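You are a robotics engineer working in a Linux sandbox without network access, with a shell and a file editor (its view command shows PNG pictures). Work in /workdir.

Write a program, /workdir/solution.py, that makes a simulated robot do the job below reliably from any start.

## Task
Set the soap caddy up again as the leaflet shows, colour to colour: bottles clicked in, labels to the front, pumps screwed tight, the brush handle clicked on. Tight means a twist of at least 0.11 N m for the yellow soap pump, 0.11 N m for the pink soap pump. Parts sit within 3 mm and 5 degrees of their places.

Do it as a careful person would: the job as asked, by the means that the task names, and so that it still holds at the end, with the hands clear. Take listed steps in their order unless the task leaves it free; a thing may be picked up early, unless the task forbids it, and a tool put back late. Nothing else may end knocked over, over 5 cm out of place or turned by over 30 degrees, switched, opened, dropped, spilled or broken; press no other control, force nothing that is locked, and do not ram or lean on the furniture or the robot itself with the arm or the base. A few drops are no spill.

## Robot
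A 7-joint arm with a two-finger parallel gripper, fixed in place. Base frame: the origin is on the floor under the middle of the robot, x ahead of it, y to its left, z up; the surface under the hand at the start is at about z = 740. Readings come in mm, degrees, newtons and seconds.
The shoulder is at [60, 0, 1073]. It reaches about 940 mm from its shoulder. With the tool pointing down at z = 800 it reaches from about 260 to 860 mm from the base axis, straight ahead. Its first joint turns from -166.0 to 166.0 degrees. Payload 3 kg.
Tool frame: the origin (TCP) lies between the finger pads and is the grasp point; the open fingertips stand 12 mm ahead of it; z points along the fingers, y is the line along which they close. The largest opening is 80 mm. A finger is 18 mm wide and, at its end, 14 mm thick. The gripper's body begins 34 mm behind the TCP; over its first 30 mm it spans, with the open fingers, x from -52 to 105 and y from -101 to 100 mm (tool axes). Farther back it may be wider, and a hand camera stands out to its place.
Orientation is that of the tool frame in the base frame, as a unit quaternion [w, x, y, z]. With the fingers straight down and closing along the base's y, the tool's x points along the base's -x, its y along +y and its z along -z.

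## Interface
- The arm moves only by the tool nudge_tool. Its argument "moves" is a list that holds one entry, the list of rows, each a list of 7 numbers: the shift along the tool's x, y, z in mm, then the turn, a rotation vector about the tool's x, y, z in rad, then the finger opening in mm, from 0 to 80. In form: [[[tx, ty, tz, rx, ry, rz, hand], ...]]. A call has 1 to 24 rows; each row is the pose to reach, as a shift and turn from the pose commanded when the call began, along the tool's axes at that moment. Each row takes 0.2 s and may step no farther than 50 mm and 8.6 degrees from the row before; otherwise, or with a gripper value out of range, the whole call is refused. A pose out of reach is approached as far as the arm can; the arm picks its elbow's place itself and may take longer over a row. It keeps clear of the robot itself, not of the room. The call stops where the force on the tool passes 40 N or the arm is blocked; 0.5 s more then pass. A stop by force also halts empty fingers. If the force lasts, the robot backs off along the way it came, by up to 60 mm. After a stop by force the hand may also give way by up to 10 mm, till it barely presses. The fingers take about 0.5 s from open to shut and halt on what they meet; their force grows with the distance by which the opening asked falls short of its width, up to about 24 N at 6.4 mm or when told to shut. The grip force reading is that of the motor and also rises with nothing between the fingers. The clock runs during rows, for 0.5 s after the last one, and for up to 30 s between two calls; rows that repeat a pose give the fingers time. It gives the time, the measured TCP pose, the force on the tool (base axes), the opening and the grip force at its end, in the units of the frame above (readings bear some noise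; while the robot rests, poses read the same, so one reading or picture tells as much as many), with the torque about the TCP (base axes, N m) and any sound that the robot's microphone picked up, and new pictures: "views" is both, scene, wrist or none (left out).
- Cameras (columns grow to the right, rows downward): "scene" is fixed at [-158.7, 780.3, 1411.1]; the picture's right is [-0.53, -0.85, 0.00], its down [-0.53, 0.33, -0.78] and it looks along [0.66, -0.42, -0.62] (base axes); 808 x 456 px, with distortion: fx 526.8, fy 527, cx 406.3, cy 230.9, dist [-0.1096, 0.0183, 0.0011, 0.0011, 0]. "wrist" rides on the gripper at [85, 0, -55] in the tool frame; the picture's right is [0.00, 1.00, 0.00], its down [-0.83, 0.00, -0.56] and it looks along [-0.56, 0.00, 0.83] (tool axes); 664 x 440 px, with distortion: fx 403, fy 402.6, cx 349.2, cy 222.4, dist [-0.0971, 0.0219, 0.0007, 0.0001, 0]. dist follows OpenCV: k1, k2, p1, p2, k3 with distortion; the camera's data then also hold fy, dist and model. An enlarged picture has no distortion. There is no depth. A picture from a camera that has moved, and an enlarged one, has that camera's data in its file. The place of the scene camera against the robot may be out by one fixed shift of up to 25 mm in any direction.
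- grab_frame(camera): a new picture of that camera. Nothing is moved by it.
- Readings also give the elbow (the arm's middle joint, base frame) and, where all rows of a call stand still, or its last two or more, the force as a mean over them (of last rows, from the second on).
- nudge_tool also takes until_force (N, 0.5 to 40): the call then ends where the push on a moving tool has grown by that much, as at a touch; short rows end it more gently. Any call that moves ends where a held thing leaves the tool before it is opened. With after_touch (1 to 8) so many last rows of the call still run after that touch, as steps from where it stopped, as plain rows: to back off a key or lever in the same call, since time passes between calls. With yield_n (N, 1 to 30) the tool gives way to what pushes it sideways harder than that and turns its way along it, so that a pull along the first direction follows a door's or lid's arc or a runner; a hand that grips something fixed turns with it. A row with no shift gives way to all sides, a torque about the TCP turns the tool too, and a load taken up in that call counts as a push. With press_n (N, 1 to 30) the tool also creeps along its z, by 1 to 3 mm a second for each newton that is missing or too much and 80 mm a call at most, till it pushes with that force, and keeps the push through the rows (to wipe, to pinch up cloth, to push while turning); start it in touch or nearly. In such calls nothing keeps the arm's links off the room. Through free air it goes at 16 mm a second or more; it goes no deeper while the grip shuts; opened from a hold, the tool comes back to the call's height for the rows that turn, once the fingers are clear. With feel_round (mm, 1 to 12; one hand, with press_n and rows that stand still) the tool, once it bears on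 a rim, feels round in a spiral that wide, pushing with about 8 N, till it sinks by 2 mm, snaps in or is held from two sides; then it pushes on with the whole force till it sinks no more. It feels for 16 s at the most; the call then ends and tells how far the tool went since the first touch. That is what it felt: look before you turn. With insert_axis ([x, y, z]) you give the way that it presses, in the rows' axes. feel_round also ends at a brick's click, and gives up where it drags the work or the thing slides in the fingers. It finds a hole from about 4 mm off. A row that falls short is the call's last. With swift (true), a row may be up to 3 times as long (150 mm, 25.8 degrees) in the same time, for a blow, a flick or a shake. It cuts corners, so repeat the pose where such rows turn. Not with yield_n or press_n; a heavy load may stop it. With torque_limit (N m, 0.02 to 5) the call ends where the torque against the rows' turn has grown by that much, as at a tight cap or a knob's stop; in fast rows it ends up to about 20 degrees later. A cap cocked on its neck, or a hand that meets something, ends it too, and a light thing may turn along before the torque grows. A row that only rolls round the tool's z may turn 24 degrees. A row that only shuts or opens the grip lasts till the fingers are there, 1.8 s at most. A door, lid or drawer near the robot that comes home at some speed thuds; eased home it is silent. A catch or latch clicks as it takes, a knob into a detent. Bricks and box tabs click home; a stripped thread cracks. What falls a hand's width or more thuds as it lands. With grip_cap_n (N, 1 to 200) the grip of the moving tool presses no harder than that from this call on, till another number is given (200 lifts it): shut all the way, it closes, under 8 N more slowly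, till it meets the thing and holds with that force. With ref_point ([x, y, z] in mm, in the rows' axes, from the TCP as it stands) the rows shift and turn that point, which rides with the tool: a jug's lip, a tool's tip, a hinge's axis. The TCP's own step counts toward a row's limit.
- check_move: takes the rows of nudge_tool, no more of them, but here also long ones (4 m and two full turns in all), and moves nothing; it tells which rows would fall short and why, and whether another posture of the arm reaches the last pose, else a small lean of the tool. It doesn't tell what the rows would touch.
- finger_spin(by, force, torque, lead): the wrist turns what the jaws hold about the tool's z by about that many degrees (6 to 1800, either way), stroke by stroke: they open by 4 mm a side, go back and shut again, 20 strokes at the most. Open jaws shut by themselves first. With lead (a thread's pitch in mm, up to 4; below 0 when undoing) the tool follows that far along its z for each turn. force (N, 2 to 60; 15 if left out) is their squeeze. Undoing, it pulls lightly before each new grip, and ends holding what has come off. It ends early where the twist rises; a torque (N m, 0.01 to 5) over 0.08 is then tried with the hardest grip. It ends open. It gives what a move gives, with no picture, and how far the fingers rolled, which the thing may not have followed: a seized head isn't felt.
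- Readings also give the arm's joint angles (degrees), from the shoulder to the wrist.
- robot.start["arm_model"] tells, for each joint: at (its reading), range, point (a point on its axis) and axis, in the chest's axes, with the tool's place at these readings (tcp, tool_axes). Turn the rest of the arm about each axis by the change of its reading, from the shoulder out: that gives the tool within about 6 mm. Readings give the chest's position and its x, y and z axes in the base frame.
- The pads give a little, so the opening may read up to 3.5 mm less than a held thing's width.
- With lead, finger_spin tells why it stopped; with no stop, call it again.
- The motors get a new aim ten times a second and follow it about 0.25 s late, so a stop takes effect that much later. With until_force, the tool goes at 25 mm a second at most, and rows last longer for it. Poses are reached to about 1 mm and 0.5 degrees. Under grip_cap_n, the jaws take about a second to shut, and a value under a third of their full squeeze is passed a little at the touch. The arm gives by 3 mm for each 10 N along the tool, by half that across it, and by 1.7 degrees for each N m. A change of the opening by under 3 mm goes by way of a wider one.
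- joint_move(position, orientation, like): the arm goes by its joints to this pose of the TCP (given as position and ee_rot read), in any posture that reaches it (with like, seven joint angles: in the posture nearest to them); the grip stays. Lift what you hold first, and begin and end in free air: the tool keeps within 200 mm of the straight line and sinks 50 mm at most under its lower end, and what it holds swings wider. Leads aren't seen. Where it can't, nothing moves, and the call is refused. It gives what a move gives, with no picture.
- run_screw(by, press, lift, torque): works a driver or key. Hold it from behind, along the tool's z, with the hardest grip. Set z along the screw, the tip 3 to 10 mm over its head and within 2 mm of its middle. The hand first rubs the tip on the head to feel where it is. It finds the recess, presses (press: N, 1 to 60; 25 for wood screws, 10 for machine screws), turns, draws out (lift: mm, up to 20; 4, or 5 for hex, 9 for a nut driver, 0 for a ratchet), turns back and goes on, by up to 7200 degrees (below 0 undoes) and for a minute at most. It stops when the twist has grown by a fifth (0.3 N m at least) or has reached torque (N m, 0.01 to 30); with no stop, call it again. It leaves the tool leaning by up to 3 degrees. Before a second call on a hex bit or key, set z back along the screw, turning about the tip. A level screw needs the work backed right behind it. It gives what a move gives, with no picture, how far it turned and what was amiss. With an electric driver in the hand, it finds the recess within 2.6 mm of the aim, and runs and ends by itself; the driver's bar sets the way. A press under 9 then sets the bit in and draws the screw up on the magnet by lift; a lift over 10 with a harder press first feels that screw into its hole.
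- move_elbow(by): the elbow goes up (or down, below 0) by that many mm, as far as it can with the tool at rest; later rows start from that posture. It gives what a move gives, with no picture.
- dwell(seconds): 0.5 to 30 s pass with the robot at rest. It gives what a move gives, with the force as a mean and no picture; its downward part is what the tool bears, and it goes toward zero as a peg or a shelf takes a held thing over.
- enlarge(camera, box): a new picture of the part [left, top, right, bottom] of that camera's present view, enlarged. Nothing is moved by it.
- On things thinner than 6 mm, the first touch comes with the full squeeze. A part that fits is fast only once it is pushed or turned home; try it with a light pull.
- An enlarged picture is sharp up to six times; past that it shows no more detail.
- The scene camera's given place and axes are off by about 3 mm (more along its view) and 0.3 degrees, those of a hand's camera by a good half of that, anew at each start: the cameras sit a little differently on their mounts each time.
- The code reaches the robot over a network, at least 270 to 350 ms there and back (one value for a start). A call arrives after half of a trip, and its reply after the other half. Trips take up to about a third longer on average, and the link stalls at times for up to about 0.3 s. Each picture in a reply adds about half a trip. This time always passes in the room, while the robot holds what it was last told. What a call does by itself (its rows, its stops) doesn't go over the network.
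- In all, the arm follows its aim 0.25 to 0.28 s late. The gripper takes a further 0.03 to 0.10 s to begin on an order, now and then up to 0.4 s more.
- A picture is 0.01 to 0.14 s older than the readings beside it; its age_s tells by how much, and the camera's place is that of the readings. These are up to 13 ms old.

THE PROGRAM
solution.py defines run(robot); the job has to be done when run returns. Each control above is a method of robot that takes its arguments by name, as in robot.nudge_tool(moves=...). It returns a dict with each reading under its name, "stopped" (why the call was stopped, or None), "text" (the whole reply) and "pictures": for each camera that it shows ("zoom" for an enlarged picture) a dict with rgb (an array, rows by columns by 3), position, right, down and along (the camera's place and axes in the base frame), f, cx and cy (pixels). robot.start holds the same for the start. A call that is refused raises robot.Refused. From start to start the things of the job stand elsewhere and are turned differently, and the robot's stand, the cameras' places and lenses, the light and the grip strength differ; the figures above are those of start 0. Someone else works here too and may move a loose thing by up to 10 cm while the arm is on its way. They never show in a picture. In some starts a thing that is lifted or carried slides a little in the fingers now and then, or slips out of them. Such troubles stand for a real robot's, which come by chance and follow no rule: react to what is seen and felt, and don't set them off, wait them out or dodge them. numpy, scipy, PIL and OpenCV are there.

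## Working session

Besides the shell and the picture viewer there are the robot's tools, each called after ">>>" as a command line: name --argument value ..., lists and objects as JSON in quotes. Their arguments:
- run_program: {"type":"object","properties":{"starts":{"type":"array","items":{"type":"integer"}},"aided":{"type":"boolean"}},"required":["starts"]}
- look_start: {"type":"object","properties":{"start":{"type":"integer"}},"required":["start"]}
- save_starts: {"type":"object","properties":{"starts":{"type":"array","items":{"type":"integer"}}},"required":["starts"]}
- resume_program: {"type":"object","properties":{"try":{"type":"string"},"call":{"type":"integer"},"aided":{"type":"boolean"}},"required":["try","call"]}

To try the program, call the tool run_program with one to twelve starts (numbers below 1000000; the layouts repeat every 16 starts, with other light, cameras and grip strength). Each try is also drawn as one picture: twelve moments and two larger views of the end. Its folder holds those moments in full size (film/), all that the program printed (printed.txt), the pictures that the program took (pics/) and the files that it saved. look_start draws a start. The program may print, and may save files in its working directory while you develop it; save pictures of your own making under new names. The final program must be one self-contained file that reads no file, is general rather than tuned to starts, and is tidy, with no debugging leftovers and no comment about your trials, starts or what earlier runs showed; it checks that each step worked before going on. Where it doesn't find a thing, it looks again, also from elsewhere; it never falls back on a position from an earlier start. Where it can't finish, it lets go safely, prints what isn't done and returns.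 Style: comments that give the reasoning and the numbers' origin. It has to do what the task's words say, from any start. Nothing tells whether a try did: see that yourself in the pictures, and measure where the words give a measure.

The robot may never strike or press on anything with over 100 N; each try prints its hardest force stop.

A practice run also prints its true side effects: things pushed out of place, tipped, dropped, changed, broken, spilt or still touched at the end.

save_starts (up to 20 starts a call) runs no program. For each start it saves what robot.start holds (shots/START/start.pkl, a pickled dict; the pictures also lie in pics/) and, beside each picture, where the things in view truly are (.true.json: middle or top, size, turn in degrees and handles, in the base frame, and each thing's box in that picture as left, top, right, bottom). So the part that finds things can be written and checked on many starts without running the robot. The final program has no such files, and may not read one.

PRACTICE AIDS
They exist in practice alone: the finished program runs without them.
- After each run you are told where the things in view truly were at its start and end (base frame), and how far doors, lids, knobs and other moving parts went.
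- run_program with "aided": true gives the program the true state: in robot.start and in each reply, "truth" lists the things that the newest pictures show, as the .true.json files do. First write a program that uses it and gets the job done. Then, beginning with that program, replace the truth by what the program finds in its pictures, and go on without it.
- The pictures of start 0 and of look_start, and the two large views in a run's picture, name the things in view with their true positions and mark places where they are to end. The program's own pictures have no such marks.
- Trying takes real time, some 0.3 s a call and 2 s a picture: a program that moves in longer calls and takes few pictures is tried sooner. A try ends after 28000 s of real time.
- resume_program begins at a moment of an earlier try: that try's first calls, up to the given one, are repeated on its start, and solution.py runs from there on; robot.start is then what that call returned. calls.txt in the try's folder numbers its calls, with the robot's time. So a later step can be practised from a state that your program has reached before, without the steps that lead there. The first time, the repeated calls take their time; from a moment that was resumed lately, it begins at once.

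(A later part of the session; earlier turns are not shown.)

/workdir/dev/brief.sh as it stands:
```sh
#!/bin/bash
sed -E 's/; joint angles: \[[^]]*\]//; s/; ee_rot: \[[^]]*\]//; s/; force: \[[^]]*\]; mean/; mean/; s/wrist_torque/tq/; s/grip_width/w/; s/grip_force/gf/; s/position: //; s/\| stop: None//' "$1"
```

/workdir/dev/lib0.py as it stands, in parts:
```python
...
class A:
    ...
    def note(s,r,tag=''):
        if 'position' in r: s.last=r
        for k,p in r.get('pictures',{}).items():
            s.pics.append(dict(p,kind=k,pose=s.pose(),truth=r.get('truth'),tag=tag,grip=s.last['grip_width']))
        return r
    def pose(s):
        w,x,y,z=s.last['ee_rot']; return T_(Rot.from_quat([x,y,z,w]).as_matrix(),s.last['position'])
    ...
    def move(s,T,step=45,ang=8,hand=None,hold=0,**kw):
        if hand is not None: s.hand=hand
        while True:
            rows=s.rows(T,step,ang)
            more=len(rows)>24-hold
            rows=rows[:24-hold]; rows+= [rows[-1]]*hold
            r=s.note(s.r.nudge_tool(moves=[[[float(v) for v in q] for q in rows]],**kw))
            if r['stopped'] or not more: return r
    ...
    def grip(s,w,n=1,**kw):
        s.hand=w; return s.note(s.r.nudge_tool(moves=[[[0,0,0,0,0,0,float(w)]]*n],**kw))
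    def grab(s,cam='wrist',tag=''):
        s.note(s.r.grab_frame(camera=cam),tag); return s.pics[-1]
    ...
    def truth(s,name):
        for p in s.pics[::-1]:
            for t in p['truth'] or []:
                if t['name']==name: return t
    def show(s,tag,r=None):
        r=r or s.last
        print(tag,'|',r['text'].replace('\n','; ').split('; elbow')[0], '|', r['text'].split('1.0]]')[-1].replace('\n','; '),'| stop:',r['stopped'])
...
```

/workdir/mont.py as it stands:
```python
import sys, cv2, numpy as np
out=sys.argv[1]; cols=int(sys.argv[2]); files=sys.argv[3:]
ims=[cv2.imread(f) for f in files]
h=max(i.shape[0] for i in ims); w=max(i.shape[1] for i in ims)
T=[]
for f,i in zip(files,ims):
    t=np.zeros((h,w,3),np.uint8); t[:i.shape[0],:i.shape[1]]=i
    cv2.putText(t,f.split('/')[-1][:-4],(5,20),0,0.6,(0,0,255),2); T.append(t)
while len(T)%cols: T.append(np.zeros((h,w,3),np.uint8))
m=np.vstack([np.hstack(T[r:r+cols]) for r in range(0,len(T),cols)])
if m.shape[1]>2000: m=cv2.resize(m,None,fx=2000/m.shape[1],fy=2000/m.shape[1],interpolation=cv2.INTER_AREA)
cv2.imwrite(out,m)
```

```bash
cd /workdir; dev/brief.sh runs/007_start12/printed.txt | cut -c1-230 | head -48; tail -5 runs/007_start12/calls.txt; python3 mont.py tmp/a.png 3 $(ls runs/007_start12/pics/*{zoom,wrist}*.png | sort | tail -6)
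```

```text
===== sponge rack
err [2.1 1.1 0.3] [ 0.36 -0.04 -0.17]
err [-0.9 -0.2 -0.4] [-0.1  -0.21 -0.17]
err [ 0.   0.  -0.4] [ 0.05 -0.15  0.45]
err [ 0.   0.1 -0.3] [-0.06  0.41 -0.07]
at | t: 8.9; [288.3, 603.3, 782.7]; force: [-0.4, 0.2, 0.1]; tq: [-0.03, 0.01, 0.02]; w: 65.4; gf: 0.1 |  
shut | t: 11.4; [288.6, 603.2, 783.4]; mean force: [0.13, -0.23, -0.17]; tq: [-0.02, -0.01, 0.0]; w: 42.8; gf: 29.1 |  
lift | t: 13.3; [288.2, 602.1, 863.8]; force: [-0.2, -1.1, 0.1]; tq: [0.0, 0.01, 0.02]; w: 42.8; gf: 28.8 |  
   truth sponge rack [288.0, 602.0, 843.0] 129.0 0 [820.0, 866.0]
err [-0.86  0.7  -0.3 ] [-0.    0.16 -0.17]
err [ 0.24  0.6  -0.2 ] [ 0.   -0.16 -0.17]
err [ 0.14 -0.9   0.3 ] [-0.01  0.32  0.4 ]
err [0.14 0.4  0.  ] [ 0.   -0.16 -0.17]
   truth sponge rack [554.0, 418.0, 801.0] 93.0 1 [778.0, 824.0]
touch | t: 27.5; [554.1, 417.5, 797.9]; force: [0.4, 0.1, 0.9]; tq: [0.04, 0.01, -0.02]; w: 42.8; gf: 29.0 | ; stopped in row 8: the force on the tool changed by as much as was asked; the commanded pose now lies on the row's line,
[554.26 417.7  797.  ]
   truth sponge rack [554.0, 417.0, 777.0] 93.0 0 [754.0, 800.0]
   truth sponge rack [554.0, 417.0, 777.0] 93.0 0 [754.0, 800.0]
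===== brush head
err [0.8 0.9 0.7] [ 0.08  0.14 -0.09]
err [ 0.5 -0.5  0.3] [-0.3  -0.2  -0.09]
err [-0.1 -0.5 -0.2] [-0.3  -0.2  -0.09]
err [-0.8  0.4 -0.1] [ 0.24  0.42 -0.09]
at | t: 41.8; [233.6, 478.5, 771.9]; force: [-0.1, -0.3, -0.3]; tq: [0.0, -0.02, 0.04]; w: 62.6; gf: 0.0 |  
shut | t: 44.4; [233.5, 478.6, 771.7]; mean force: [-0.09, -0.05, 0.0]; tq: [-0.02, 0.02, 0.01]; w: 40.9; gf: 29.3 |  
lift | t: 46.2; [233.3, 478.0, 852.6]; force: [-0.3, -0.2, -0.5]; tq: [0.05, 0.02, 0.0]; w: 40.9; gf: 28.5 |  
   truth brush head [234.0, 479.0, 844.0] 141.0 0 [821.0, 868.0]
err [-0.07  0.56  0.6 ] [-0.    0.16 -0.01]
err [-0.37 -0.44  0.9 ] [-0.    0.16 -0.01]
err [-0.07  0.56 -0.3 ] [-0.    0.16 -0.01]
err [ 0.63  0.06 -0.1 ] [ 0.09 -0.4  -0.01]
   truth brush head [560.0, 336.0, 812.0] 20.0 0 [789.0, 836.0]
touch | t: 62.4; [559.4, 336.8, 786.5]; force: [-0.1, 0.3, -0.4]; tq: [0.0, -0.01, 0.0]; w: 40.4; gf: 28.3 | ; stopped in row 11: the force on the tool changed by as much as was asked; the commanded pose now lies on the row's line
[559.07 336.84 786.  ]
   truth brush head [559.0, 336.0, 778.0] 20.0 0 [755.0, 802.0]
   truth brush head [559.0, 336.0, 777.0] 20.0 0 [754.0, 801.0]
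===== hand soap bottle
err [0.6 1.  0.6] [ 0.26  0.   -0.09]
err [-1.2  0.2 -1.2] [-0.21  0.1   0.43]
err [0.1 0.2 0.8] [-0.05  0.15 -0.19]
err [ 0.1  0.  -0.9] [-0.21  0.1  -0.19]
at | t: 74.3; [409.2, 540.8, 823.1]; force: [0.0, -0.4, 0.5]; tq: [-0.03, -0.03, 0.01]; w: 77.7; gf: 0.1 |  
shut | t: 76.9; [409.1, 540.6, 823.1]; mean force: [-0.06, -0.29, -0.07]; tq: [-0.02, -0.01, -0.03]; w: 54.0; gf: 29.2 |  
lift | t: 78.5; [409.1, 539.8, 903.8]; force: [-0.3, -0.2, -2.3]; tq: [-0.03, -0.02, -0.03]; w: 54.0; gf: 29.1 |  
   truth hand soap bottle [409.0, 540.0, 876.0] -51.0 0 [820.0, 932.0]
err [ 1.58 -1.15 -0.7 ] [ 0.17 -0.16  0.24]
err [-0.52  1.25  0.2 ] [-0.32 -0.17 -0.17]
err [0.68 0.15 0.4 ] [ 0.15  0.33 -0.09]
101 119.1 s grab_frame
102 119.5 s enlarge
103 120.0 s grab_frame
104 125.6 s nudge_tool
105 125.9 s grab_frame
```

View /workdir/tmp/a.png

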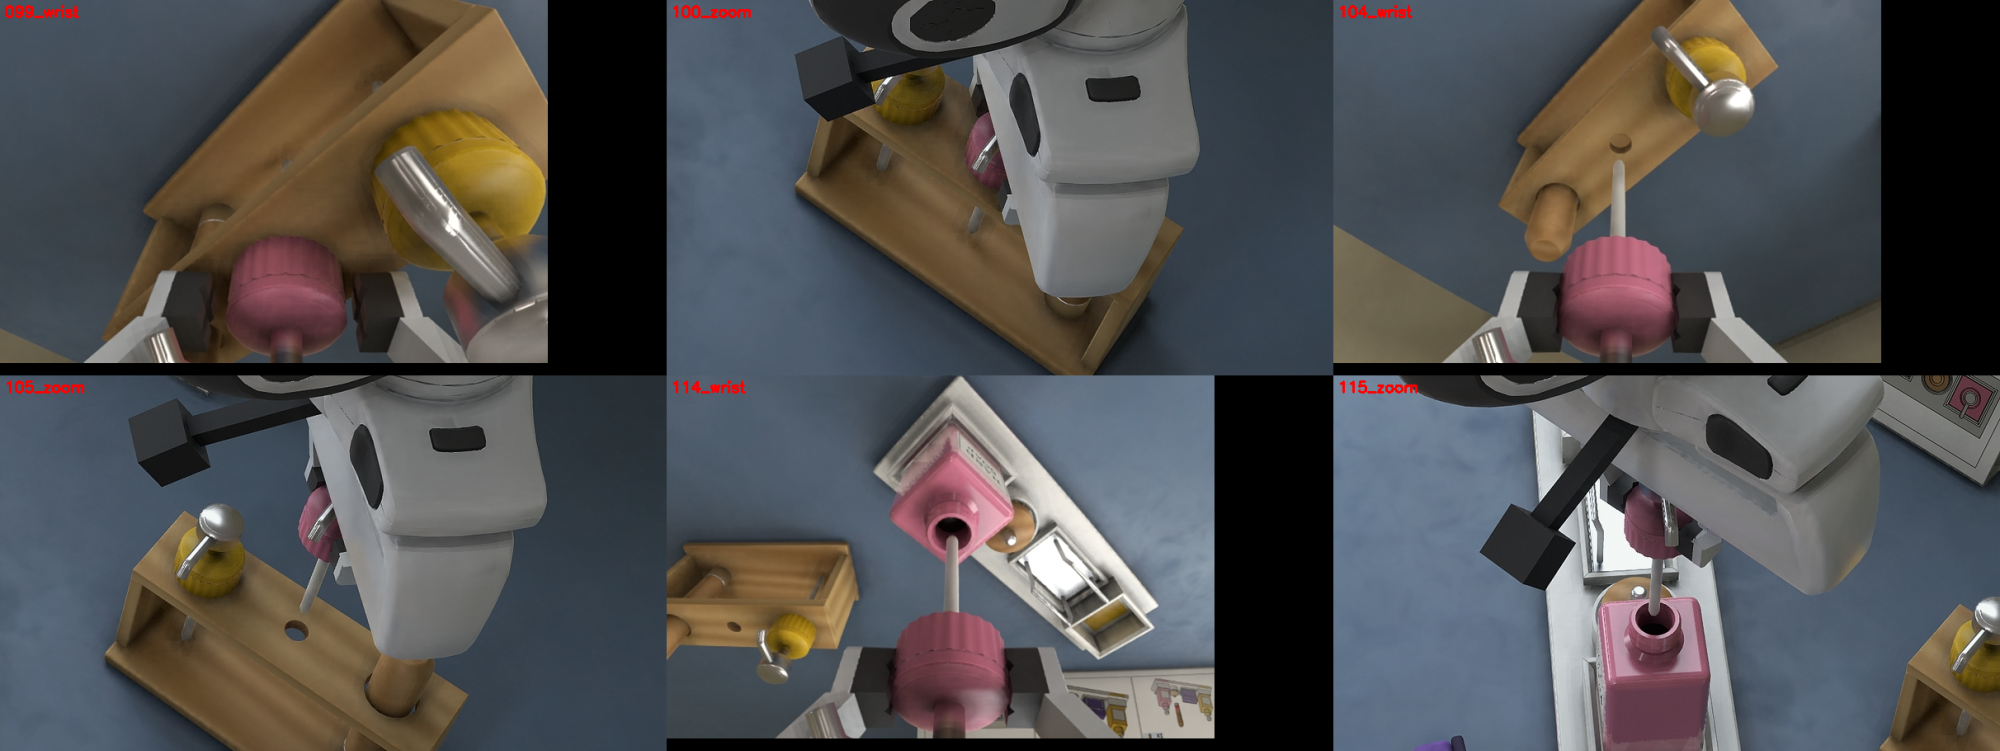

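```bash
cd /workdir/dev; cat > e5.py <<'EOF'
def run(robot):
    a=A(robot); a.hand=0
    def T(n):
        a.grab('scene'); t=a.truth(n); print('   truth',t['name'],t['centre'],t['yaw'],t['tilt'],t['foot_top_z'])
    r=robot.dwell(seconds=0.5); a.note(r); a.show('start')
    P=a.pose(); P[2,3]=886; a.move(P,step=10); a.show('886')
    for k in range(16):
        r=a.note(robot.nudge_tool(moves=[[[0,0,1,0,0,0,0]]*3])); a.show('push')
        if r['mean force'][2]>5 or r['stopped']: break
    T('pink soap pump'); T('hand soap bottle')
    for k in range(14):
        r=a.note(robot.nudge_tool(moves=[[[0,0,0,0,0,np.radians(10),0]]*3])); a.show('turn')
        if abs(r['wrist_torque'][2])>0.2 or r['stopped']: break
    T('pink soap pump'); T('hand soap bottle')
EOF
cat lib0.py e5.py > ../solution.py
```

```text
(no output)
```

>>> resume_program --try "007_start12" --call 103 --aided true

```text
start 12: the program ran to its end; ended at 161 s after 32 calls; force stops 0; side effects: ss pump2 is still touched; picture: runs/008_start12/film.png
truly, at the start (base frame, mm): soap caddy middle [556.0, 387.0, 760.0], turned -87.0 degrees; sponge rack middle [289.0, 603.0, 763.0], turned 130.0 degrees; scouring sponge middle [459.0, 211.0, 768.0], turned -76.0 degrees; brush head middle [235.0, 478.0, 763.0], turned 141.0 degrees; dish soap bottle middle [390.0, 778.0, 796.0], turned -171.0 degrees; yellow soap pump middle [729.0, 265.0, 811.0], turned -42.0 degrees; hand soap bottle middle [409.0, 541.0, 796.0], turned -51.0 degrees; pink soap pump middle [770.0, 228.0, 811.0], turned -42.0 degrees; brush handle middle [818.0, 199.0, 806.0], turned -42.0 degrees
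truly, at the end (base frame, mm): soap caddy middle [556.0, 387.0, 760.0], turned -87.0 degrees; scouring sponge middle [459.0, 211.0, 768.0], turned -76.0 degrees; brush head middle [559.0, 336.0, 777.0], turned 17.0 degrees; dish soap bottle middle [390.0, 778.0, 796.0], turned -171.0 degrees; yellow soap pump middle [729.0, 265.0, 811.0], turned -42.0 degrees; hand soap bottle middle [563.0, 273.0, 810.0], turned -87.0 degrees; pink soap pump middle [556.0, 281.0, 848.0], turned -136.0 degrees; brush handle middle [818.0, 199.0, 806.0], turned -42.0 degrees; drying stand middle [777.0, 236.0, 781.0], turned -42.0 degrees; leaflet middle [687.0, 663.0, 873.0], turned -42.0 degrees
.2, 12.8, 37.8, 31.2] |  | stop: None
turn | t: 149.8; position: [562.8, 274.4, 876.6]; ee_rot: [0.001, 0.186, 0.983, 0.001]; force: [-1.3, 1.6, 7.3]; mean force: [-0.96, 1.23, 6.9]; wrist_torque: [-0.09, 0.06, -0.05]; grip_width: 32.6; grip_force: 28.8; joint angles: [51.1, 22.1, -22.5, 122.3, 13.7, 37.7, 40.6] |  | stop: None
turn | t: 151.2; position: [562.8, 274.4, 876.6]; ee_rot: [0.001, 0.272, 0.962, 0.002]; force: [2.0, 1.4, 6.3]; mean force: [1.43, 1.1, 6.21]; wrist_torque: [-0.09, -0.05, 0.01]; grip_width: 32.6; grip_force: 28.5; joint angles: [52.6, 22.4, -24.0, 122.3, 14.7, 37.8, 50.1] |  | stop: None
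turn | t: 152.6; position: [562.8, 274.4, 876.5]; ee_rot: [-0.001, 0.353, 0.936, 0.001]; force: [0.6, 0.6, 5.3]; mean force: [0.16, 0.64, 5.28]; wrist_torque: [-0.03, 0.0, 0.0]; grip_width: 32.6; grip_force: 29.1; joint angles: [55.9, 23.1, -27.4, 122.1, 17.1, 38.4, 58.2] |  | stop: None
turn | t: 154.0; position: [562.8, 274.3, 876.4]; ee_rot: [0.0, 0.434, 0.901, 0.002]; force: [1.6, 1.5, 5.3]; mean force: [0.43, 1.59, 5.17]; wrist_torque: [-0.03, 0.04, 0.02]; grip_width: 32.6; grip_force: 28.8; joint angles: [57.4, 23.4, -28.9, 122.1, 18.2, 38.4, 67.5] |  | stop: None
turn | t: 155.5; position: [562.9, 273.8, 876.2]; ee_rot: [0.0, 0.51, 0.86, 0.002]; force: [2.0, 1.6, 5.2]; mean force: [1.17, 1.59, 4.45]; wrist_torque: [-0.01, -0.05, -0.01]; grip_width: 32.6; grip_force: 29.7; joint angles: [59.0, 23.7, -30.5, 122.1, 19.3, 38.6, 76.7] |  | stop: None
turn | t: 156.9; position: [563.0, 273.9, 876.1]; ee_rot: [0.0, 0.583, 0.813, 0.001]; force: [1.6, 1.3, 4.4]; mean force: [1.01, 0.04, 4.48]; wrist_torque: [-0.06, -0.08, -0.05]; grip_width: 32.6; grip_force: 28.5; joint angles: [60.5, 24.2, -32.0, 122.0, 20.4, 38.9, 86.0] |  | stop: None
turn | t: 158.3; position: [563.1, 273.9, 876.0]; ee_rot: [0.0, 0.652, 0.758, 0.001]; force: [0.3, -0.2, 4.1]; mean force: [-0.38, -0.37, 4.67]; wrist_torque: [0.04, 0.04, -0.03]; grip_width: 32.6; grip_force: 29.0; joint angles: [62.0, 24.6, -33.6, 121.9, 21.5, 39.1, 95.3] |  | stop: None
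turn | t: 159.7; position: [563.3, 273.8, 876.0]; ee_rot: [-0.001, 0.716, 0.698, 0.001]; force: [0.2, 2.4, 5.1]; mean force: [0.41, 0.74, 4.97]; wrist_torque: [-0.04, -0.17, 0.02]; grip_width: 32.6; grip_force: 29.2; joint angles: [63.5, 25.1, -35.2, 121.7, 22.8, 39.5, 104.6] |  | stop: None
   truth pink soap pump [556.0, 281.0, 848.0] -136.0 0 [788.0, 907.0]
   truth hand soap bottle [563.0, 273.0, 810.0] -87.0 0 [754.0, 866.0]
```

```bash
cd /workdir; dev/brief.sh runs/008_start12/printed.txt | cut -c1-230; tail -4 runs/008_start12/calls.txt
```

```text
start | t: 119.7; [563.0, 273.7, 958.6]; mean force: [0.03, -0.13, -0.35]; tq: [0.02, -0.03, 0.04]; w: 32.6; gf: 28.7 |  
886 | t: 122.1; [562.7, 272.8, 885.9]; force: [-0.1, -0.2, -0.1]; tq: [-0.03, 0.01, -0.02]; w: 32.6; gf: 29.2 |  
push | t: 123.5; [562.6, 273.9, 884.9]; mean force: [-0.26, -0.02, -0.31]; tq: [-0.03, 0.01, 0.04]; w: 32.6; gf: 29.1 |  
push | t: 124.9; [562.8, 273.7, 883.9]; mean force: [0.07, 0.38, -0.41]; tq: [0.02, 0.01, 0.02]; w: 32.6; gf: 29.0 |  
push | t: 126.3; [562.5, 273.8, 882.6]; mean force: [-0.27, 0.1, -0.14]; tq: [0.02, 0.02, 0.01]; w: 32.6; gf: 29.0 |  
push | t: 127.7; [562.6, 273.7, 881.6]; mean force: [-0.29, 0.01, -0.21]; tq: [0.01, -0.03, -0.03]; w: 32.6; gf: 28.6 |  
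push | t: 129.1; [562.5, 273.8, 880.8]; mean force: [-0.05, -0.05, -0.24]; tq: [0.01, 0.0, 0.01]; w: 32.6; gf: 29.3 |  
push | t: 130.5; [562.7, 273.8, 879.7]; mean force: [0.02, -0.27, -0.06]; tq: [0.02, 0.03, -0.02]; w: 32.6; gf: 29.0 |  
push | t: 131.9; [562.7, 273.7, 878.7]; mean force: [0.14, -0.19, -0.53]; tq: [0.0, 0.0, -0.01]; w: 32.6; gf: 28.5 |  
push | t: 133.3; [562.7, 273.6, 877.1]; mean force: [-0.65, -0.18, -0.51]; tq: [-0.02, 0.06, 0.02]; w: 32.6; gf: 29.6 | ; heard: pop 
push | t: 134.8; [562.7, 273.7, 877.1]; mean force: [-0.66, -0.32, -0.24]; tq: [-0.02, 0.01, -0.03]; w: 32.6; gf: 28.9 |  
push | t: 136.2; [562.6, 273.6, 877.0]; mean force: [-0.93, -0.11, 2.63]; tq: [0.02, -0.02, 0.02]; w: 32.6; gf: 29.0 |  
push | t: 137.6; [562.7, 273.7, 877.0]; mean force: [-1.19, -0.58, 4.94]; tq: [-0.03, 0.02, 0.0]; w: 32.6; gf: 28.7 |  
push | t: 138.9; [562.8, 273.7, 877.0]; mean force: [-1.81, -1.05, 7.01]; tq: [-0.01, 0.0, 0.02]; w: 32.6; gf: 29.4 |  
   truth pink soap pump [564.0, 264.0, 849.0] 4.0 0 [790.0, 908.0]
   truth hand soap bottle [563.0, 274.0, 810.0] -87.0 0 [754.0, 866.0]
turn | t: 141.3; [562.8, 273.8, 876.9]; mean force: [-1.93, -0.78, 6.33]; tq: [-0.08, 0.04, 0.03]; w: 32.6; gf: 28.7 |  
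turn | t: 142.7; [562.8, 273.9, 876.8]; mean force: [-1.85, -1.62, 6.8]; tq: [-0.05, 0.05, 0.01]; w: 32.6; gf: 29.1 |  
turn | t: 144.1; [562.8, 274.1, 876.8]; mean force: [-1.1, -1.84, 7.39]; tq: [-0.07, 0.07, -0.02]; w: 32.6; gf: 28.9 |  
turn | t: 145.5; [562.5, 274.3, 876.9]; mean force: [-1.37, -1.21, 7.27]; tq: [-0.04, 0.04, 0.0]; w: 32.6; gf: 28.6 |  
turn | t: 146.9; [562.7, 274.4, 876.8]; mean force: [-1.64, -0.34, 7.13]; tq: [-0.06, -0.07, -0.03]; w: 32.6; gf: 29.2 |  
turn | t: 148.4; [562.9, 274.3, 876.7]; mean force: [-0.62, 1.07, 6.93]; tq: [-0.07, -0.14, 0.04]; w: 32.6; gf: 29.1 |  
turn | t: 149.8; [562.8, 274.4, 876.6]; mean force: [-0.96, 1.23, 6.9]; tq: [-0.09, 0.06, -0.05]; w: 32.6; gf: 28.8 |  
turn | t: 151.2; [562.8, 274.4, 876.6]; mean force: [1.43, 1.1, 6.21]; tq: [-0.09, -0.05, 0.01]; w: 32.6; gf: 28.5 |  
turn | t: 152.6; [562.8, 274.4, 876.5]; mean force: [0.16, 0.64, 5.28]; tq: [-0.03, 0.0, 0.0]; w: 32.6; gf: 29.1 |  
turn | t: 154.0; [562.8, 274.3, 876.4]; mean force: [0.43, 1.59, 5.17]; tq: [-0.03, 0.04, 0.02]; w: 32.6; gf: 28.8 |  
turn | t: 155.5; [562.9, 273.8, 876.2]; mean force: [1.17, 1.59, 4.45]; tq: [-0.01, -0.05, -0.01]; w: 32.6; gf: 29.7 |  
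turn | t: 156.9; [563.0, 273.9, 876.1]; mean force: [1.01, 0.04, 4.48]; tq: [-0.06, -0.08, -0.05]; w: 32.6; gf: 28.5 |  
turn | t: 158.3; [563.1, 273.9, 876.0]; mean force: [-0.38, -0.37, 4.67]; tq: [0.04, 0.04, -0.03]; w: 32.6; gf: 29.0 |  
turn | t: 159.7; [563.3, 273.8, 876.0]; mean force: [0.41, 0.74, 4.97]; tq: [-0.04, -0.17, 0.02]; w: 32.6; gf: 29.2 |  
   truth pink soap pump [556.0, 281.0, 848.0] -136.0 0 [788.0, 907.0]
   truth hand soap bottle [563.0, 273.0, 810.0] -87.0 0 [754.0, 866.0]
132 158.3 s nudge_tool
133 159.7 s nudge_tool
134 160.0 s grab_frame
135 160.5 s grab_frame
```

```bash
cd /workdir/dev; cat > e5.py <<'EOF'
def run(robot):
    a=A(robot); a.hand=0
    def T(n):
        a.grab('scene'); t=a.truth(n); print('   truth',t['name'],t['centre'],t['yaw'],t['tilt'],t['foot_top_z'])
    r=robot.dwell(seconds=0.5); a.note(r); a.show('start')
    tot=140
    for stroke in range(4):
        a.note(robot.nudge_tool(moves=[[[0,0,-1.5,0,0,0,80]]*4])); a.show('open')
        r=a.note(robot.nudge_tool(moves=[[[0,0,0,0,0,-np.radians(20*k),80] for k in range(1,15)]])); a.show('back')
        P=a.pose(); P[:2,3]=[562.9,274.0]; P[:3,:3]=Rot.align_vectors([[0,0,-1]],[P[:3,2]])[0].as_matrix()@P[:3,:3]; a.move(P,hand=80)
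        a.grip(0); a.show('shut'); T('pink soap pump')
        for k in range(14):
            r=a.note(robot.nudge_tool(moves=[[[0,0,0.15,0,0,np.radians(20),0]]*3],torque_limit=0.12)); tot+=20; a.show('turn %d'%tot)
            if r['stopped']: break
        T('pink soap pump'); T('hand soap bottle')
        if r['stopped']: break
    for k in range(25):
        r=a.note(robot.nudge_tool(moves=[[[0,0,0,0,0,np.radians(2),0]]*3])); a.show('fine')
        print('  yaw',np.degrees(np.arctan2(*a.pose()[1::-1,0])), [robot.dwell(seconds=0.5)['wrist_torque'][2] for _ in range(3)])
        if 'crack' in r['text']: break
    T('pink soap pump'); T('hand soap bottle')
EOF
cat lib0.py e5.py > ../solution.py
```

```text
(no output)
```

>>> resume_program --try "008_start12" --call 135 --aided true

```text
start 12: the program ran to its end; ended at 378 s after 162 calls; force stops 0; side effects: ss pump2 is still touched; picture: runs/009_start12/film.png
truly, at the start (base frame, mm): soap caddy middle [556.0, 387.0, 760.0], turned -87.0 degrees; sponge rack middle [289.0, 603.0, 763.0], turned 130.0 degrees; scouring sponge middle [459.0, 211.0, 768.0], turned -76.0 degrees; brush head middle [235.0, 478.0, 763.0], turned 141.0 degrees; dish soap bottle middle [390.0, 778.0, 796.0], turned -171.0 degrees; yellow soap pump middle [729.0, 265.0, 811.0], turned -42.0 degrees; hand soap bottle middle [409.0, 541.0, 796.0], turned -51.0 degrees; pink soap pump middle [770.0, 228.0, 811.0], turned -42.0 degrees; brush handle middle [818.0, 199.0, 806.0], turned -42.0 degrees
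truly, at the end (base frame, mm): soap caddy middle [556.0, 386.0, 760.0], turned -87.0 degrees; scouring sponge middle [459.0, 211.0, 768.0], turned -76.0 degrees; brush head middle [559.0, 335.0, 777.0], turned 17.0 degrees; dish soap bottle middle [390.0, 778.0, 796.0], turned -171.0 degrees; yellow soap pump middle [729.0, 265.0, 811.0], turned -42.0 degrees; hand soap bottle middle [564.0, 271.0, 812.0], turned -88.0 degrees; pink soap pump middle [565.0, 279.0, 844.0], turned -178.0 degrees; brush handle middle [818.0, 199.0, 806.0], turned -42.0 degrees; drying stand middle [777.0, 236.0, 781.0], turned -42.0 degrees; leaflet middle [687.0, 663.0, 873.0], turned -42.0 degrees
0.35, 0.35]
fine | t: 340.8; position: [562.6, 272.7, 874.9]; ee_rot: [0.006, 0.371, 0.928, -0.005]; force: [-0.4, 3.8, 2.8]; mean force: [-0.74, 3.79, 2.55]; wrist_torque: [0.04, -0.06, 0.53]; grip_width: 32.3; grip_force: 28.9; joint angles: [56.0, 23.1, -27.4, 122.3, 15.7, 38.1, 61.7] |  | stop: None
  yaw 136.42053097398045 [0.49, 0.5, 0.47]
fine | t: 346.0; position: [562.6, 273.1, 875.0]; ee_rot: [0.003, 0.386, 0.923, -0.006]; force: [-2.0, 4.1, 2.5]; mean force: [-0.7, 5.27, 2.84]; wrist_torque: [0.13, -0.01, 0.62]; grip_width: 32.3; grip_force: 29.2; joint angles: [56.2, 23.3, -27.6, 122.0, 15.9, 38.5, 63.3] |  | stop: None
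  yaw 134.61303633830371 [0.67, 0.65, 0.63]
fine | t: 351.5; position: [562.6, 273.1, 875.0]; ee_rot: [0.004, 0.403, 0.915, -0.006]; force: [-2.2, 4.2, 2.5]; mean force: [-2.37, 5.7, 3.34]; wrist_torque: [0.09, 0.04, 0.7]; grip_width: 32.3; grip_force: 28.7; joint angles: [56.6, 23.4, -28.0, 122.0, 16.1, 38.6, 65.3] |  | stop: None
  yaw 132.46175139879517 [0.68, 0.71, 0.71]
fine | t: 356.9; position: [562.3, 272.9, 875.2]; ee_rot: [0.004, 0.418, 0.908, -0.004]; force: [-2.6, 5.8, 2.3]; mean force: [-2.29, 6.34, 2.7]; wrist_torque: [0.15, -0.01, 0.58]; grip_width: 32.9; grip_force: 28.7; joint angles: [56.7, 23.3, -28.2, 122.2, 16.5, 38.4, 66.9] |  | stop: None
  yaw 130.56300554396822 [0.6, 0.6, 0.57]
fine | t: 362.1; position: [562.4, 272.8, 875.2]; ee_rot: [0.006, 0.439, 0.898, -0.008]; force: [-0.3, 3.5, 2.2]; mean force: [-0.58, 3.5, 2.61]; wrist_torque: [0.09, -0.08, 0.39]; grip_width: 32.9; grip_force: 29.2; joint angles: [57.5, 23.5, -28.9, 122.1, 16.2, 38.6, 69.9] |  | stop: None
  yaw 127.89994688652422 [0.37, 0.39, 0.36]
fine | t: 367.4; position: [562.9, 272.4, 875.2]; ee_rot: [0.007, 0.453, 0.891, -0.008]; force: [-1.3, 2.5, 3.1]; mean force: [-1.5, 2.51, 3.08]; wrist_torque: [-0.04, 0.01, 0.36]; grip_width: 33.2; grip_force: 28.5; joint angles: [57.8, 23.6, -29.2, 122.0, 16.4, 38.7, 71.6] |  | stop: None
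  yaw 126.10531820180127 [0.34, 0.38, 0.37]
fine | t: 372.8; position: [562.9, 271.8, 875.0]; ee_rot: [0.007, 0.47, 0.883, -0.007]; force: [-0.1, 1.6, 2.3]; mean force: [-0.3, 2.27, 2.64]; wrist_torque: [0.05, -0.04, 0.29]; grip_width: 33.2; grip_force: 29.0; joint angles: [58.0, 23.6, -29.5, 122.1, 16.7, 38.5, 73.3] |  | stop: None
  yaw 123.95250203304226 [0.32, 0.28, 0.31]
   truth pink soap pump [565.0, 279.0, 844.0] -178.0 4 [783.0, 905.0]
   truth hand soap bottle [564.0, 271.0, 812.0] -88.0 4 [754.0, 871.0]
```

```bash
cd /workdir; dev/brief.sh runs/009_start12/printed.txt | cut -c1-200
```

```text
start | t: 161.3; [563.4, 273.7, 876.1]; mean force: [0.39, 1.34, 5.0]; tq: [-0.01, -0.14, 0.05]; w: 32.6; gf: 28.7 |  
open | t: 162.9; [562.7, 273.8, 875.4]; mean force: [-0.22, 0.08, -0.12]; tq: [0.01, 0.04, 0.01]; w: 80.1; gf: 0.0 |  
back | t: 166.5; [562.5, 273.9, 875.4]; force: [-1.0, 0.1, -0.5]; tq: [-0.01, 0.0, -0.04]; w: 80.1; gf: 0.0 |  
shut | t: 168.9; [562.6, 273.9, 875.5]; mean force: [0.3, -0.13, 0.13]; tq: [0.06, 0.01, -0.02]; w: 33.2; gf: 28.5 |  
   truth pink soap pump [556.0, 281.0, 848.0] -136.0 0 [788.0, 907.0]
turn 160 | t: 170.8; [563.0, 274.2, 875.4]; mean force: [-0.7, 0.9, 0.24]; tq: [-0.04, 0.0, -0.04]; w: 33.2; gf: 28.5 |  
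turn 180 | t: 172.3; [562.9, 274.0, 875.2]; mean force: [-0.43, 0.35, -0.28]; tq: [-0.04, -0.02, -0.01]; w: 33.2; gf: 29.4 |  
turn 200 | t: 173.7; [562.8, 274.2, 875.0]; mean force: [-0.16, 0.21, -0.45]; tq: [0.02, -0.02, 0.01]; w: 33.2; gf: 29.3 |  
turn 220 | t: 175.1; [562.8, 274.1, 874.9]; mean force: [-0.32, 0.29, -0.23]; tq: [-0.02, -0.01, -0.03]; w: 33.2; gf: 29.0 |  
turn 240 | t: 176.5; [563.2, 274.0, 874.8]; mean force: [0.13, 0.76, 0.11]; tq: [-0.04, -0.02, 0.0]; w: 33.2; gf: 29.4 |  
turn 260 | t: 177.9; [562.4, 274.2, 874.6]; mean force: [0.59, 0.32, 0.19]; tq: [0.01, -0.16, 0.03]; w: 33.2; gf: 28.6 |  
turn 280 | t: 179.3; [562.8, 273.2, 874.5]; mean force: [0.08, 0.1, 0.23]; tq: [-0.03, -0.01, -0.02]; w: 33.2; gf: 29.0 |  
turn 300 | t: 180.7; [563.0, 273.4, 874.3]; mean force: [-0.3, 0.61, 0.31]; tq: [0.0, 0.03, 0.0]; w: 33.2; gf: 29.0 |  
turn 320 | t: 182.1; [562.9, 273.4, 874.1]; mean force: [0.35, -0.14, -0.07]; tq: [-0.01, 0.02, 0.02]; w: 33.2; gf: 29.5 |  
turn 340 | t: 183.4; [563.0, 273.1, 874.0]; mean force: [-0.38, 0.56, 0.17]; tq: [-0.01, 0.07, -0.03]; w: 33.2; gf: 28.7 |  
turn 360 | t: 184.9; [562.9, 273.3, 873.5]; mean force: [-0.12, 0.44, 0.18]; tq: [-0.05, 0.05, -0.05]; w: 33.2; gf: 29.0 |  
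turn 380 | t: 187.0; [562.9, 273.4, 873.4]; mean force: [0.24, -0.13, 0.2]; tq: [-0.02, -0.02, 0.01]; w: 33.2; gf: 29.0 |  
turn 400 | t: 188.4; [563.1, 273.3, 874.2]; mean force: [-0.33, -0.26, -0.14]; tq: [0.0, 0.0, 0.05]; w: 33.2; gf: 28.7 |  
turn 420 | t: 190.6; [562.8, 273.4, 874.0]; mean force: [-0.35, 0.01, -0.1]; tq: [0.02, 0.04, -0.01]; w: 33.2; gf: 29.2 |  
   truth pink soap pump [555.0, 268.0, 846.0] -56.0 0 [787.0, 905.0]
   truth hand soap bottle [563.0, 274.0, 811.0] -89.0 0 [755.0, 867.0]
open | t: 193.1; [562.7, 273.2, 875.4]; mean force: [-0.12, -0.03, 0.3]; tq: [0.01, 0.01, 0.04]; w: 79.9; gf: 0.1 |  
back | t: 196.7; [562.2, 273.6, 875.8]; force: [-1.1, 0.4, 0.0]; tq: [-0.03, -0.03, -0.01]; w: 79.9; gf: 0.1 |  
shut | t: 199.1; [563.4, 273.3, 875.8]; mean force: [-0.1, 0.16, 0.25]; tq: [-0.04, 0.0, 0.0]; w: 33.2; gf: 29.0 |  
   truth pink soap pump [555.0, 268.0, 846.0] -56.0 0 [787.0, 905.0]
turn 440 | t: 200.9; [563.3, 273.8, 875.7]; mean force: [-0.13, -0.72, 0.13]; tq: [-0.09, 0.0, 0.0]; w: 33.2; gf: 28.9 |  
turn 460 | t: 202.3; [563.3, 273.5, 875.5]; mean force: [0.13, -0.02, -0.27]; tq: [-0.04, 0.03, -0.01]; w: 33.2; gf: 28.8 |  
turn 480 | t: 203.7; [563.5, 274.1, 875.5]; mean force: [-0.5, -0.82, 0.63]; tq: [-0.01, -0.01, 0.0]; w: 33.2; gf: 29.3 |  
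turn 500 | t: 205.1; [563.7, 273.9, 875.3]; mean force: [-1.43, -0.28, 0.08]; tq: [-0.01, 0.08, 0.03]; w: 33.2; gf: 28.8 |  
turn 520 | t: 206.5; [563.2, 273.9, 875.1]; mean force: [-0.97, -0.09, 0.11]; tq: [0.02, 0.05, 0.01]; w: 33.2; gf: 28.8 |  
turn 540 | t: 207.9; [563.1, 274.2, 875.0]; mean force: [-0.18, 0.3, -0.1]; tq: [0.07, -0.02, 0.02]; w: 33.2; gf: 29.3 |  
turn 560 | t: 209.3; [563.5, 273.8, 874.5]; mean force: [-1.34, 0.08, 0.23]; tq: [0.02, 0.12, 0.0]; w: 33.2; gf: 29.3 |  
turn 580 | t: 210.7; [563.4, 273.7, 874.3]; mean force: [-0.34, -0.03, -0.28]; tq: [0.01, 0.01, -0.01]; w: 33.2; gf: 29.0 |  
turn 600 | t: 212.1; [563.3, 273.8, 874.2]; mean force: [-0.51, 0.29, -0.28]; tq: [0.0, 0.03, 0.01]; w: 33.2; gf: 28.6 |  
turn 620 | t: 213.5; [563.4, 273.5, 874.0]; mean force: [-0.43, 0.41, 0.06]; tq: [-0.02, 0.03, 0.0]; w: 33.2; gf: 29.1 |  
turn 640 | t: 214.9; [563.3, 274.2, 874.1]; mean force: [0.11, 0.15, 0.07]; tq: [-0.03, -0.03, 0.04]; w: 33.2; gf: 29.1 |  
turn 660 | t: 216.3; [563.1, 274.2, 874.0]; mean force: [0.06, -0.14, 0.19]; tq: [-0.05, -0.05, 0.0]; w: 33.2; gf: 28.8 |  
turn 680 | t: 217.7; [563.1, 274.0, 873.8]; mean force: [-0.43, 0.38, -0.05]; tq: [0.0, 0.01, -0.05]; w: 33.2; gf: 29.1 |  
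turn 700 | t: 219.1; [563.1, 274.0, 873.7]; mean force: [-0.4, 0.78, -0.02]; tq: [0.0, 0.03, 0.05]; w: 33.2; gf: 29.1 |  
   truth pink soap pump [567.0, 264.0, 844.0] 24.0 0 [785.0, 903.0]
   truth hand soap bottle [563.0, 274.0, 811.0] -89.0 0 [755.0, 867.0]
open | t: 221.6; [563.1, 273.8, 875.9]; mean force: [-0.07, -0.11, 0.17]; tq: [-0.04, -0.03, 0.01]; w: 80.1; gf: 0.0 |  
back | t: 225.2; [563.0, 274.1, 876.1]; force: [-0.2, -0.1, -0.8]; tq: [-0.02, -0.02, 0.02]; w: 80.1; gf: 0.1 |  
shut | t: 227.6; [563.2, 275.4, 875.8]; mean force: [-0.71, 1.95, 0.16]; tq: [0.39, 0.15, -0.03]; w: 35.5; gf: 29.4 |  
   truth pink soap pump [567.0, 267.0, 844.0] 25.0 2 [784.0, 904.0]
turn 720 | t: 229.5; [563.5, 275.2, 875.8]; mean force: [-0.05, 3.54, 0.28]; tq: [0.46, -0.01, -0.02]; w: 35.5; gf: 28.7 |  
turn 740 | t: 230.9; [564.0, 275.1, 875.8]; mean force: [1.6, 2.26, -0.02]; tq: [0.26, -0.16, 0.0]; w: 35.2; gf: 28.8 |  
turn 760 | t: 232.3; [564.4, 274.0, 875.9]; mean force: [2.23, 2.21, -0.32]; tq: [0.24, -0.25, 0.02]; w: 35.2; gf: 29.3 |  
turn 780 | t: 233.7; [564.4, 273.9, 875.5]; mean force: [1.99, 0.33, 0.09]; tq: [0.02, -0.3, 0.03]; w: 34.8; gf: 29.0 |  
turn 800 | t: 235.0; [564.9, 274.3, 875.4]; mean force: [4.61, 0.25, -0.13]; tq: [0.1, -0.52, -0.04]; w: 34.8; gf: 28.6 |  
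turn 820 | t: 236.5; [564.9, 273.4, 874.9]; mean force: [3.73, -1.15, 0.01]; tq: [-0.14, -0.48, 0.0]; w: 34.7; gf: 28.5 |  
turn 840 | t: 237.9; [564.9, 272.7, 874.8]; mean force: [3.27, -2.28, 0.0]; tq: [-0.25, -0.41, 0.03]; w: 34.7; gf: 29.0 |  
turn 860 | t: 239.3; [563.8, 272.5, 874.5]; mean force: [2.31, -3.7, 0.58]; tq: [-0.4, -0.34, 0.0]; w: 34.6; gf: 28.9 |  
turn 880 | t: 240.7; [563.5, 271.6, 874.4]; mean force: [0.48, -4.13, 1.34]; tq: [-0.54, -0.14, 0.05]; w: 34.6; gf: 29.1 |  
turn 900 | t: 241.9; [562.8, 271.3, 873.9]; mean force: [-0.53, -5.77, 0.71]; tq: [-0.09, 0.01, -0.08]; w: 34.6; gf: 28.5 | ; stopped in row 3: the torque grew by the amount asked; the commanded pose 
   truth pink soap pump [561.0, 281.0, 843.0] -170.0 2 [783.0, 903.0]
   truth hand soap bottle [563.0, 272.0, 811.0] -85.0 2 [754.0, 868.0]
fine | t: 244.2; [563.1, 271.0, 874.0]; mean force: [0.04, 0.41, 0.12]; tq: [0.0, 0.03, -0.01]; w: 34.8; gf: 28.5 |  
  yaw 171.28274769202721 [-0.03, 0.0, -0.05]
fine | t: 249.6; [563.4, 270.9, 874.3]; mean force: [-1.0, -2.42, 0.98]; tq: [-0.33, 0.11, 0.05]; w: 34.6; gf: 28.6 |  
  yaw 169.44754760313816 [0.02, 0.01, 0.05]
fine | t: 255.0; [563.7, 271.1, 874.4]; mean force: [-0.74, -2.73, 0.4]; tq: [-0.36, 0.01, 0.16]; w: 34.6; gf: 29.7 |  
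  yaw 167.71513096498563 [0.12, 0.13, 0.09]
fine | t: 260.3; [563.6, 270.8, 874.4]; mean force: [-0.33, -2.23, 0.05]; tq: [-0.3, 0.01, 0.18]; w: 34.6; gf: 29.2 |  
  yaw 165.41377437060052 [0.12, 0.09, 0.13]
fine | t: 265.6; [563.5, 271.1, 874.5]; mean force: [-0.18, -3.4, 0.96]; tq: [-0.51, -0.01, 0.36]; w: 34.3; gf: 29.2 |  
  yaw 164.0251935529203 [0.35, 0.3, 0.3]
fine | t: 270.9; [562.9, 270.6, 874.7]; mean force: [-1.73, -2.36, 2.04]; tq: [-0.61, -0.04, 0.48]; w: 33.9; gf: 28.6 |  
  yaw 162.06697073401403 [0.43, 0.41, 0.37]
fine | t: 276.2; [562.9, 270.6, 874.9]; mean force: [-3.0, -2.18, 2.73]; tq: [-0.63, -0.02, 0.43]; w: 33.5; gf: 29.2 |  
  yaw 159.9813993275269 [0.38, 0.35, 0.34]
fine | t: 281.8; [563.4, 270.5, 875.1]; mean force: [-1.77, -1.84, 2.35]; tq: [-0.5, -0.07, 0.44]; w: 33.4; gf: 28.8 |  
  yaw 158.11105805679142 [0.38, 0.37, 0.34]
fine | t: 287.1; [563.3, 270.9, 875.0]; mean force: [-1.77, -1.9, 2.75]; tq: [-0.45, -0.07, 0.37]; w: 33.2; gf: 29.3 |  
  yaw 155.88467563286886 [0.33, 0.33, 0.35]
fine | t: 292.4; [562.9, 272.0, 874.9]; mean force: [-0.16, -0.99, 2.82]; tq: [-0.22, -0.02, 0.27]; w: 33.2; gf: 29.0 |  
  yaw 153.99416568867846 [0.25, 0.25, 0.22]
fine | t: 298.1; [562.4, 272.5, 874.6]; mean force: [-1.9, 1.42, 2.11]; tq: [0.01, 0.04, 0.27]; w: 33.1; gf: 28.9 |  
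  yaw 151.87512937217576 [0.31, 0.3, 0.3]
fine | t: 303.4; [562.7, 272.6, 874.7]; mean force: [-1.33, 2.34, 2.59]; tq: [0.15, -0.02, 0.31]; w: 33.2; gf: 28.9 |  
  yaw 149.7356061703862 [0.27, 0.27, 0.26]
fine | t: 308.7; [562.5, 272.7, 874.6]; mean force: [-0.55, 2.93, 2.17]; tq: [0.12, -0.05, 0.3]; w: 33.2; gf: 29.2 |  
  yaw 148.20734718821615 [0.29, 0.26, 0.26]
fine | t: 314.2; [563.0, 272.6, 874.7]; mean force: [-0.55, 3.28, 2.93]; tq: [0.19, -0.09, 0.21]; w: 32.9; gf: 29.2 |  
  yaw 145.67068610620768 [0.26, 0.24, 0.2]
fine | t: 319.4; [562.9, 272.6, 874.7]; mean force: [-0.81, 3.85, 2.42]; tq: [0.19, -0.05, 0.2]; w: 33.0; gf: 29.0 |  
  yaw 143.74927268604873 [0.19, 0.21, 0.2]
fine | t: 324.8; [563.0, 272.4, 874.9]; mean force: [-0.78, 3.65, 2.79]; tq: [0.22, -0.05, 0.15]; w: 32.5; gf: 28.9 |  
  yaw 141.46574719372623 [0.13, 0.16, 0.11]
fine | t: 330.1; [563.3, 272.1, 874.9]; mean force: [-0.71, 3.65, 2.68]; tq: [0.13, -0.09, 0.2]; w: 32.6; gf: 29.3 |  
  yaw 139.6546817527337 [0.22, 0.21, 0.25]
fine | t: 335.4; [563.0, 272.5, 874.9]; mean force: [-0.45, 2.98, 3.41]; tq: [0.04, -0.06, 0.4]; w: 32.3; gf: 29.0 |  
  yaw 138.05938900201485 [0.39, 0.35, 0.35]
fine | t: 340.8; [562.6, 272.7, 874.9]; mean force: [-0.74, 3.79, 2.55]; tq: [0.04, -0.06, 0.53]; w: 32.3; gf: 28.9 |  
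  yaw 136.42053097398045 [0.49, 0.5, 0.47]
fine | t: 346.0; [562.6, 273.1, 875.0]; mean force: [-0.7, 5.27, 2.84]; tq: [0.13, -0.01, 0.62]; w: 32.3; gf: 29.2 |  
  yaw 134.61303633830371 [0.67, 0.65, 0.63]
fine | t: 351.5; [562.6, 273.1, 875.0]; mean force: [-2.37, 5.7, 3.34]; tq: [0.09, 0.04, 0.7]; w: 32.3; gf: 28.7 |  
  yaw 132.46175139879517 [0.68, 0.71, 0.71]
fine | t: 356.9; [562.3, 272.9, 875.2]; mean force: [-2.29, 6.34, 2.7]; tq: [0.15, -0.01, 0.58]; w: 32.9; gf: 28.7 |  
  yaw 130.56300554396822 [0.6, 0.6, 0.57]
fine | t: 362.1; [562.4, 272.8, 875.2]; mean force: [-0.58, 3.5, 2.61]; tq: [0.09, -0.08, 0.39]; w: 32.9; gf: 29.2 |  
  yaw 127.89994688652422 [0.37, 0.39, 0.36]
fine | t: 367.4; [562.9, 272.4, 875.2]; mean force: [-1.5, 2.51, 3.08]; tq: [-0.04, 0.01, 0.36]; w: 33.2; gf: 28.5 |  
  yaw 126.10531820180127 [0.34, 0.38, 0.37]
fine | t: 372.8; [562.9, 271.8, 875.0]; mean force: [-0.3, 2.27, 2.64]; tq: [0.05, -0.04, 0.29]; w: 33.2; gf: 29.0 |  
  yaw 123.95250203304226 [0.32, 0.28, 0.31]
   truth pink soap pump [565.0, 279.0, 844.0] -178.0 4 [783.0, 905.0]
   truth hand soap bottle [564.0, 271.0, 812.0] -88.0 4 [754.0, 871.0]
```

```bash
cd /workdir/dev; grep -n "" ../runs/008_start12/calls.txt | sed -n 112,120p; cat > e5.py <<'EOF'
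def run(robot):
    a=A(robot); a.hand=0
    def T(n):
        a.grab('scene'); t=a.truth(n); print('   truth',t['name'],t['centre'],t['yaw'],t['tilt'],t['foot_top_z'])
    r=robot.dwell(seconds=0.5); a.note(r); a.show('start')
    def steps(d,n,lim,hand=0):
        for k in range(n):
            r=a.note(robot.nudge_tool(moves=[[[0,0,d,0,0,0,hand]]*3])); a.show('step %g'%d)
            if abs(r['mean force'][2])>lim or r['stopped']: break
    steps(2,10,25)
    T('hand soap bottle')
    steps(-2,5,30); steps(-1,10,30)
    T('hand soap bottle'); T('pink soap pump')
    steps(0.7,16,12)
    T('hand soap bottle'); T('pink soap pump')
EOF
cat lib0.py e5.py > ../solution.py
```

```text
112:112 131.9 s nudge_tool
113:113 133.3 s nudge_tool
114:114 134.8 s nudge_tool
115:115 136.2 s nudge_tool
116:116 137.6 s nudge_tool
117:117 138.9 s nudge_tool
118:118 139.3 s grab_frame
119:119 139.7 s grab_frame
120:120 141.3 s nudge_tool
```

>>> resume_program --try "008_start12" --call 117 --aided true

```text
start 12: the program ran to its end; ended at 193 s after 42 calls; force stops 0; side effects: ss pump2 is still touched; picture: runs/010_start12/film.png
truly, at the start (base frame, mm): soap caddy middle [556.0, 387.0, 760.0], turned -87.0 degrees; sponge rack middle [289.0, 603.0, 763.0], turned 130.0 degrees; scouring sponge middle [459.0, 211.0, 768.0], turned -76.0 degrees; brush head middle [235.0, 478.0, 763.0], turned 141.0 degrees; dish soap bottle middle [390.0, 778.0, 796.0], turned -171.0 degrees; yellow soap pump middle [729.0, 265.0, 811.0], turned -42.0 degrees; hand soap bottle middle [409.0, 541.0, 796.0], turned -51.0 degrees; pink soap pump middle [770.0, 228.0, 811.0], turned -42.0 degrees; brush handle middle [818.0, 199.0, 806.0], turned -42.0 degrees
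truly, at the end (base frame, mm): soap caddy middle [556.0, 387.0, 760.0], turned -87.0 degrees; sponge rack middle [555.0, 418.0, 777.0], turned 93.0 degrees; scouring sponge middle [459.0, 211.0, 768.0], turned -76.0 degrees; brush head middle [559.0, 336.0, 777.0], turned 17.0 degrees; dish soap bottle middle [390.0, 778.0, 796.0], turned -171.0 degrees; yellow soap pump middle [729.0, 265.0, 811.0], turned -42.0 degrees; hand soap bottle middle [563.0, 274.0, 810.0], turned -87.0 degrees; pink soap pump middle [564.0, 264.0, 849.0], turned 3.0 degrees; brush handle middle [818.0, 199.0, 806.0], turned -42.0 degrees; drying stand middle [777.0, 236.0, 781.0], turned -42.0 degrees; leaflet middle [687.0, 663.0, 873.0], turned -42.0 degrees
sition: [562.9, 273.7, 877.9]; ee_rot: [0.0, -0.409, 0.912, 0.001]; force: [1.6, 0.0, 1.8]; mean force: [-0.16, 0.24, 1.78]; wrist_torque: [-0.03, -0.01, 0.0]; grip_width: 32.7; grip_force: 28.7; joint angles: [40.5, 20.7, -12.0, 122.5, 7.1, 37.5, -24.7] |  | stop: None
step 0.7 | t: 183.4; position: [562.9, 273.6, 877.9]; ee_rot: [0.0, -0.409, 0.912, 0.001]; force: [-0.3, -0.4, 1.8]; mean force: [-0.07, -0.05, 2.33]; wrist_torque: [0.03, -0.03, 0.02]; grip_width: 32.7; grip_force: 29.3; joint angles: [40.5, 20.7, -12.0, 122.5, 7.1, 37.4, -24.7] |  | stop: None
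step 0.7 | t: 184.9; position: [562.6, 273.3, 877.1]; ee_rot: [0.001, -0.409, 0.913, 0.001]; force: [0.1, -1.4, 3.0]; mean force: [-0.72, -0.32, 3.27]; wrist_torque: [0.08, -0.07, 0.0]; grip_width: 32.7; grip_force: 29.1; joint angles: [40.4, 20.7, -11.9, 122.7, 7.2, 37.1, -24.8] |  | stop: None
step 0.7 | t: 186.2; position: [562.6, 273.4, 877.1]; ee_rot: [0.001, -0.409, 0.913, 0.001]; force: [-1.3, -0.2, 4.5]; mean force: [-1.23, -0.6, 5.03]; wrist_torque: [0.05, -0.06, -0.03]; grip_width: 32.7; grip_force: 29.3; joint angles: [40.4, 20.7, -11.9, 122.7, 7.2, 37.1, -24.8] |  | stop: None
step 0.7 | t: 187.6; position: [562.6, 273.4, 877.1]; ee_rot: [0.001, -0.409, 0.913, 0.001]; force: [-0.6, -0.5, 4.5]; mean force: [-0.87, -0.54, 4.78]; wrist_torque: [0.03, -0.1, -0.01]; grip_width: 32.7; grip_force: 29.2; joint angles: [40.4, 20.7, -11.9, 122.7, 7.2, 37.1, -24.8] |  | stop: None
step 0.7 | t: 189.0; position: [562.6, 273.4, 877.1]; ee_rot: [0.001, -0.409, 0.913, 0.001]; force: [-2.1, -0.4, 6.5]; mean force: [-1.92, -0.77, 7.05]; wrist_torque: [0.02, -0.03, -0.04]; grip_width: 32.7; grip_force: 29.3; joint angles: [40.4, 20.7, -11.9, 122.6, 7.2, 37.1, -24.7] |  | stop: None
step 0.7 | t: 190.4; position: [562.7, 273.5, 877.1]; ee_rot: [0.001, -0.409, 0.913, 0.001]; force: [-1.3, -1.4, 9.7]; mean force: [-2.17, -1.29, 9.23]; wrist_torque: [0.03, -0.01, 0.01]; grip_width: 32.7; grip_force: 29.1; joint angles: [40.4, 20.8, -11.9, 122.6, 7.2, 37.1, -24.7] |  | stop: None
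step 0.7 | t: 191.8; position: [562.8, 273.5, 877.1]; ee_rot: [0.001, -0.409, 0.913, 0.001]; force: [-2.1, -1.9, 9.1]; mean force: [-2.09, -1.26, 8.96]; wrist_torque: [0.02, -0.01, -0.02]; grip_width: 32.7; grip_force: 28.6; joint angles: [40.4, 20.8, -11.9, 122.6, 7.2, 37.1, -24.7] |  | stop: None
   truth hand soap bottle [563.0, 274.0, 810.0] -87.0 0 [754.0, 866.0]
   truth pink soap pump [564.0, 264.0, 849.0] 3.0 0 [790.0, 908.0]
```

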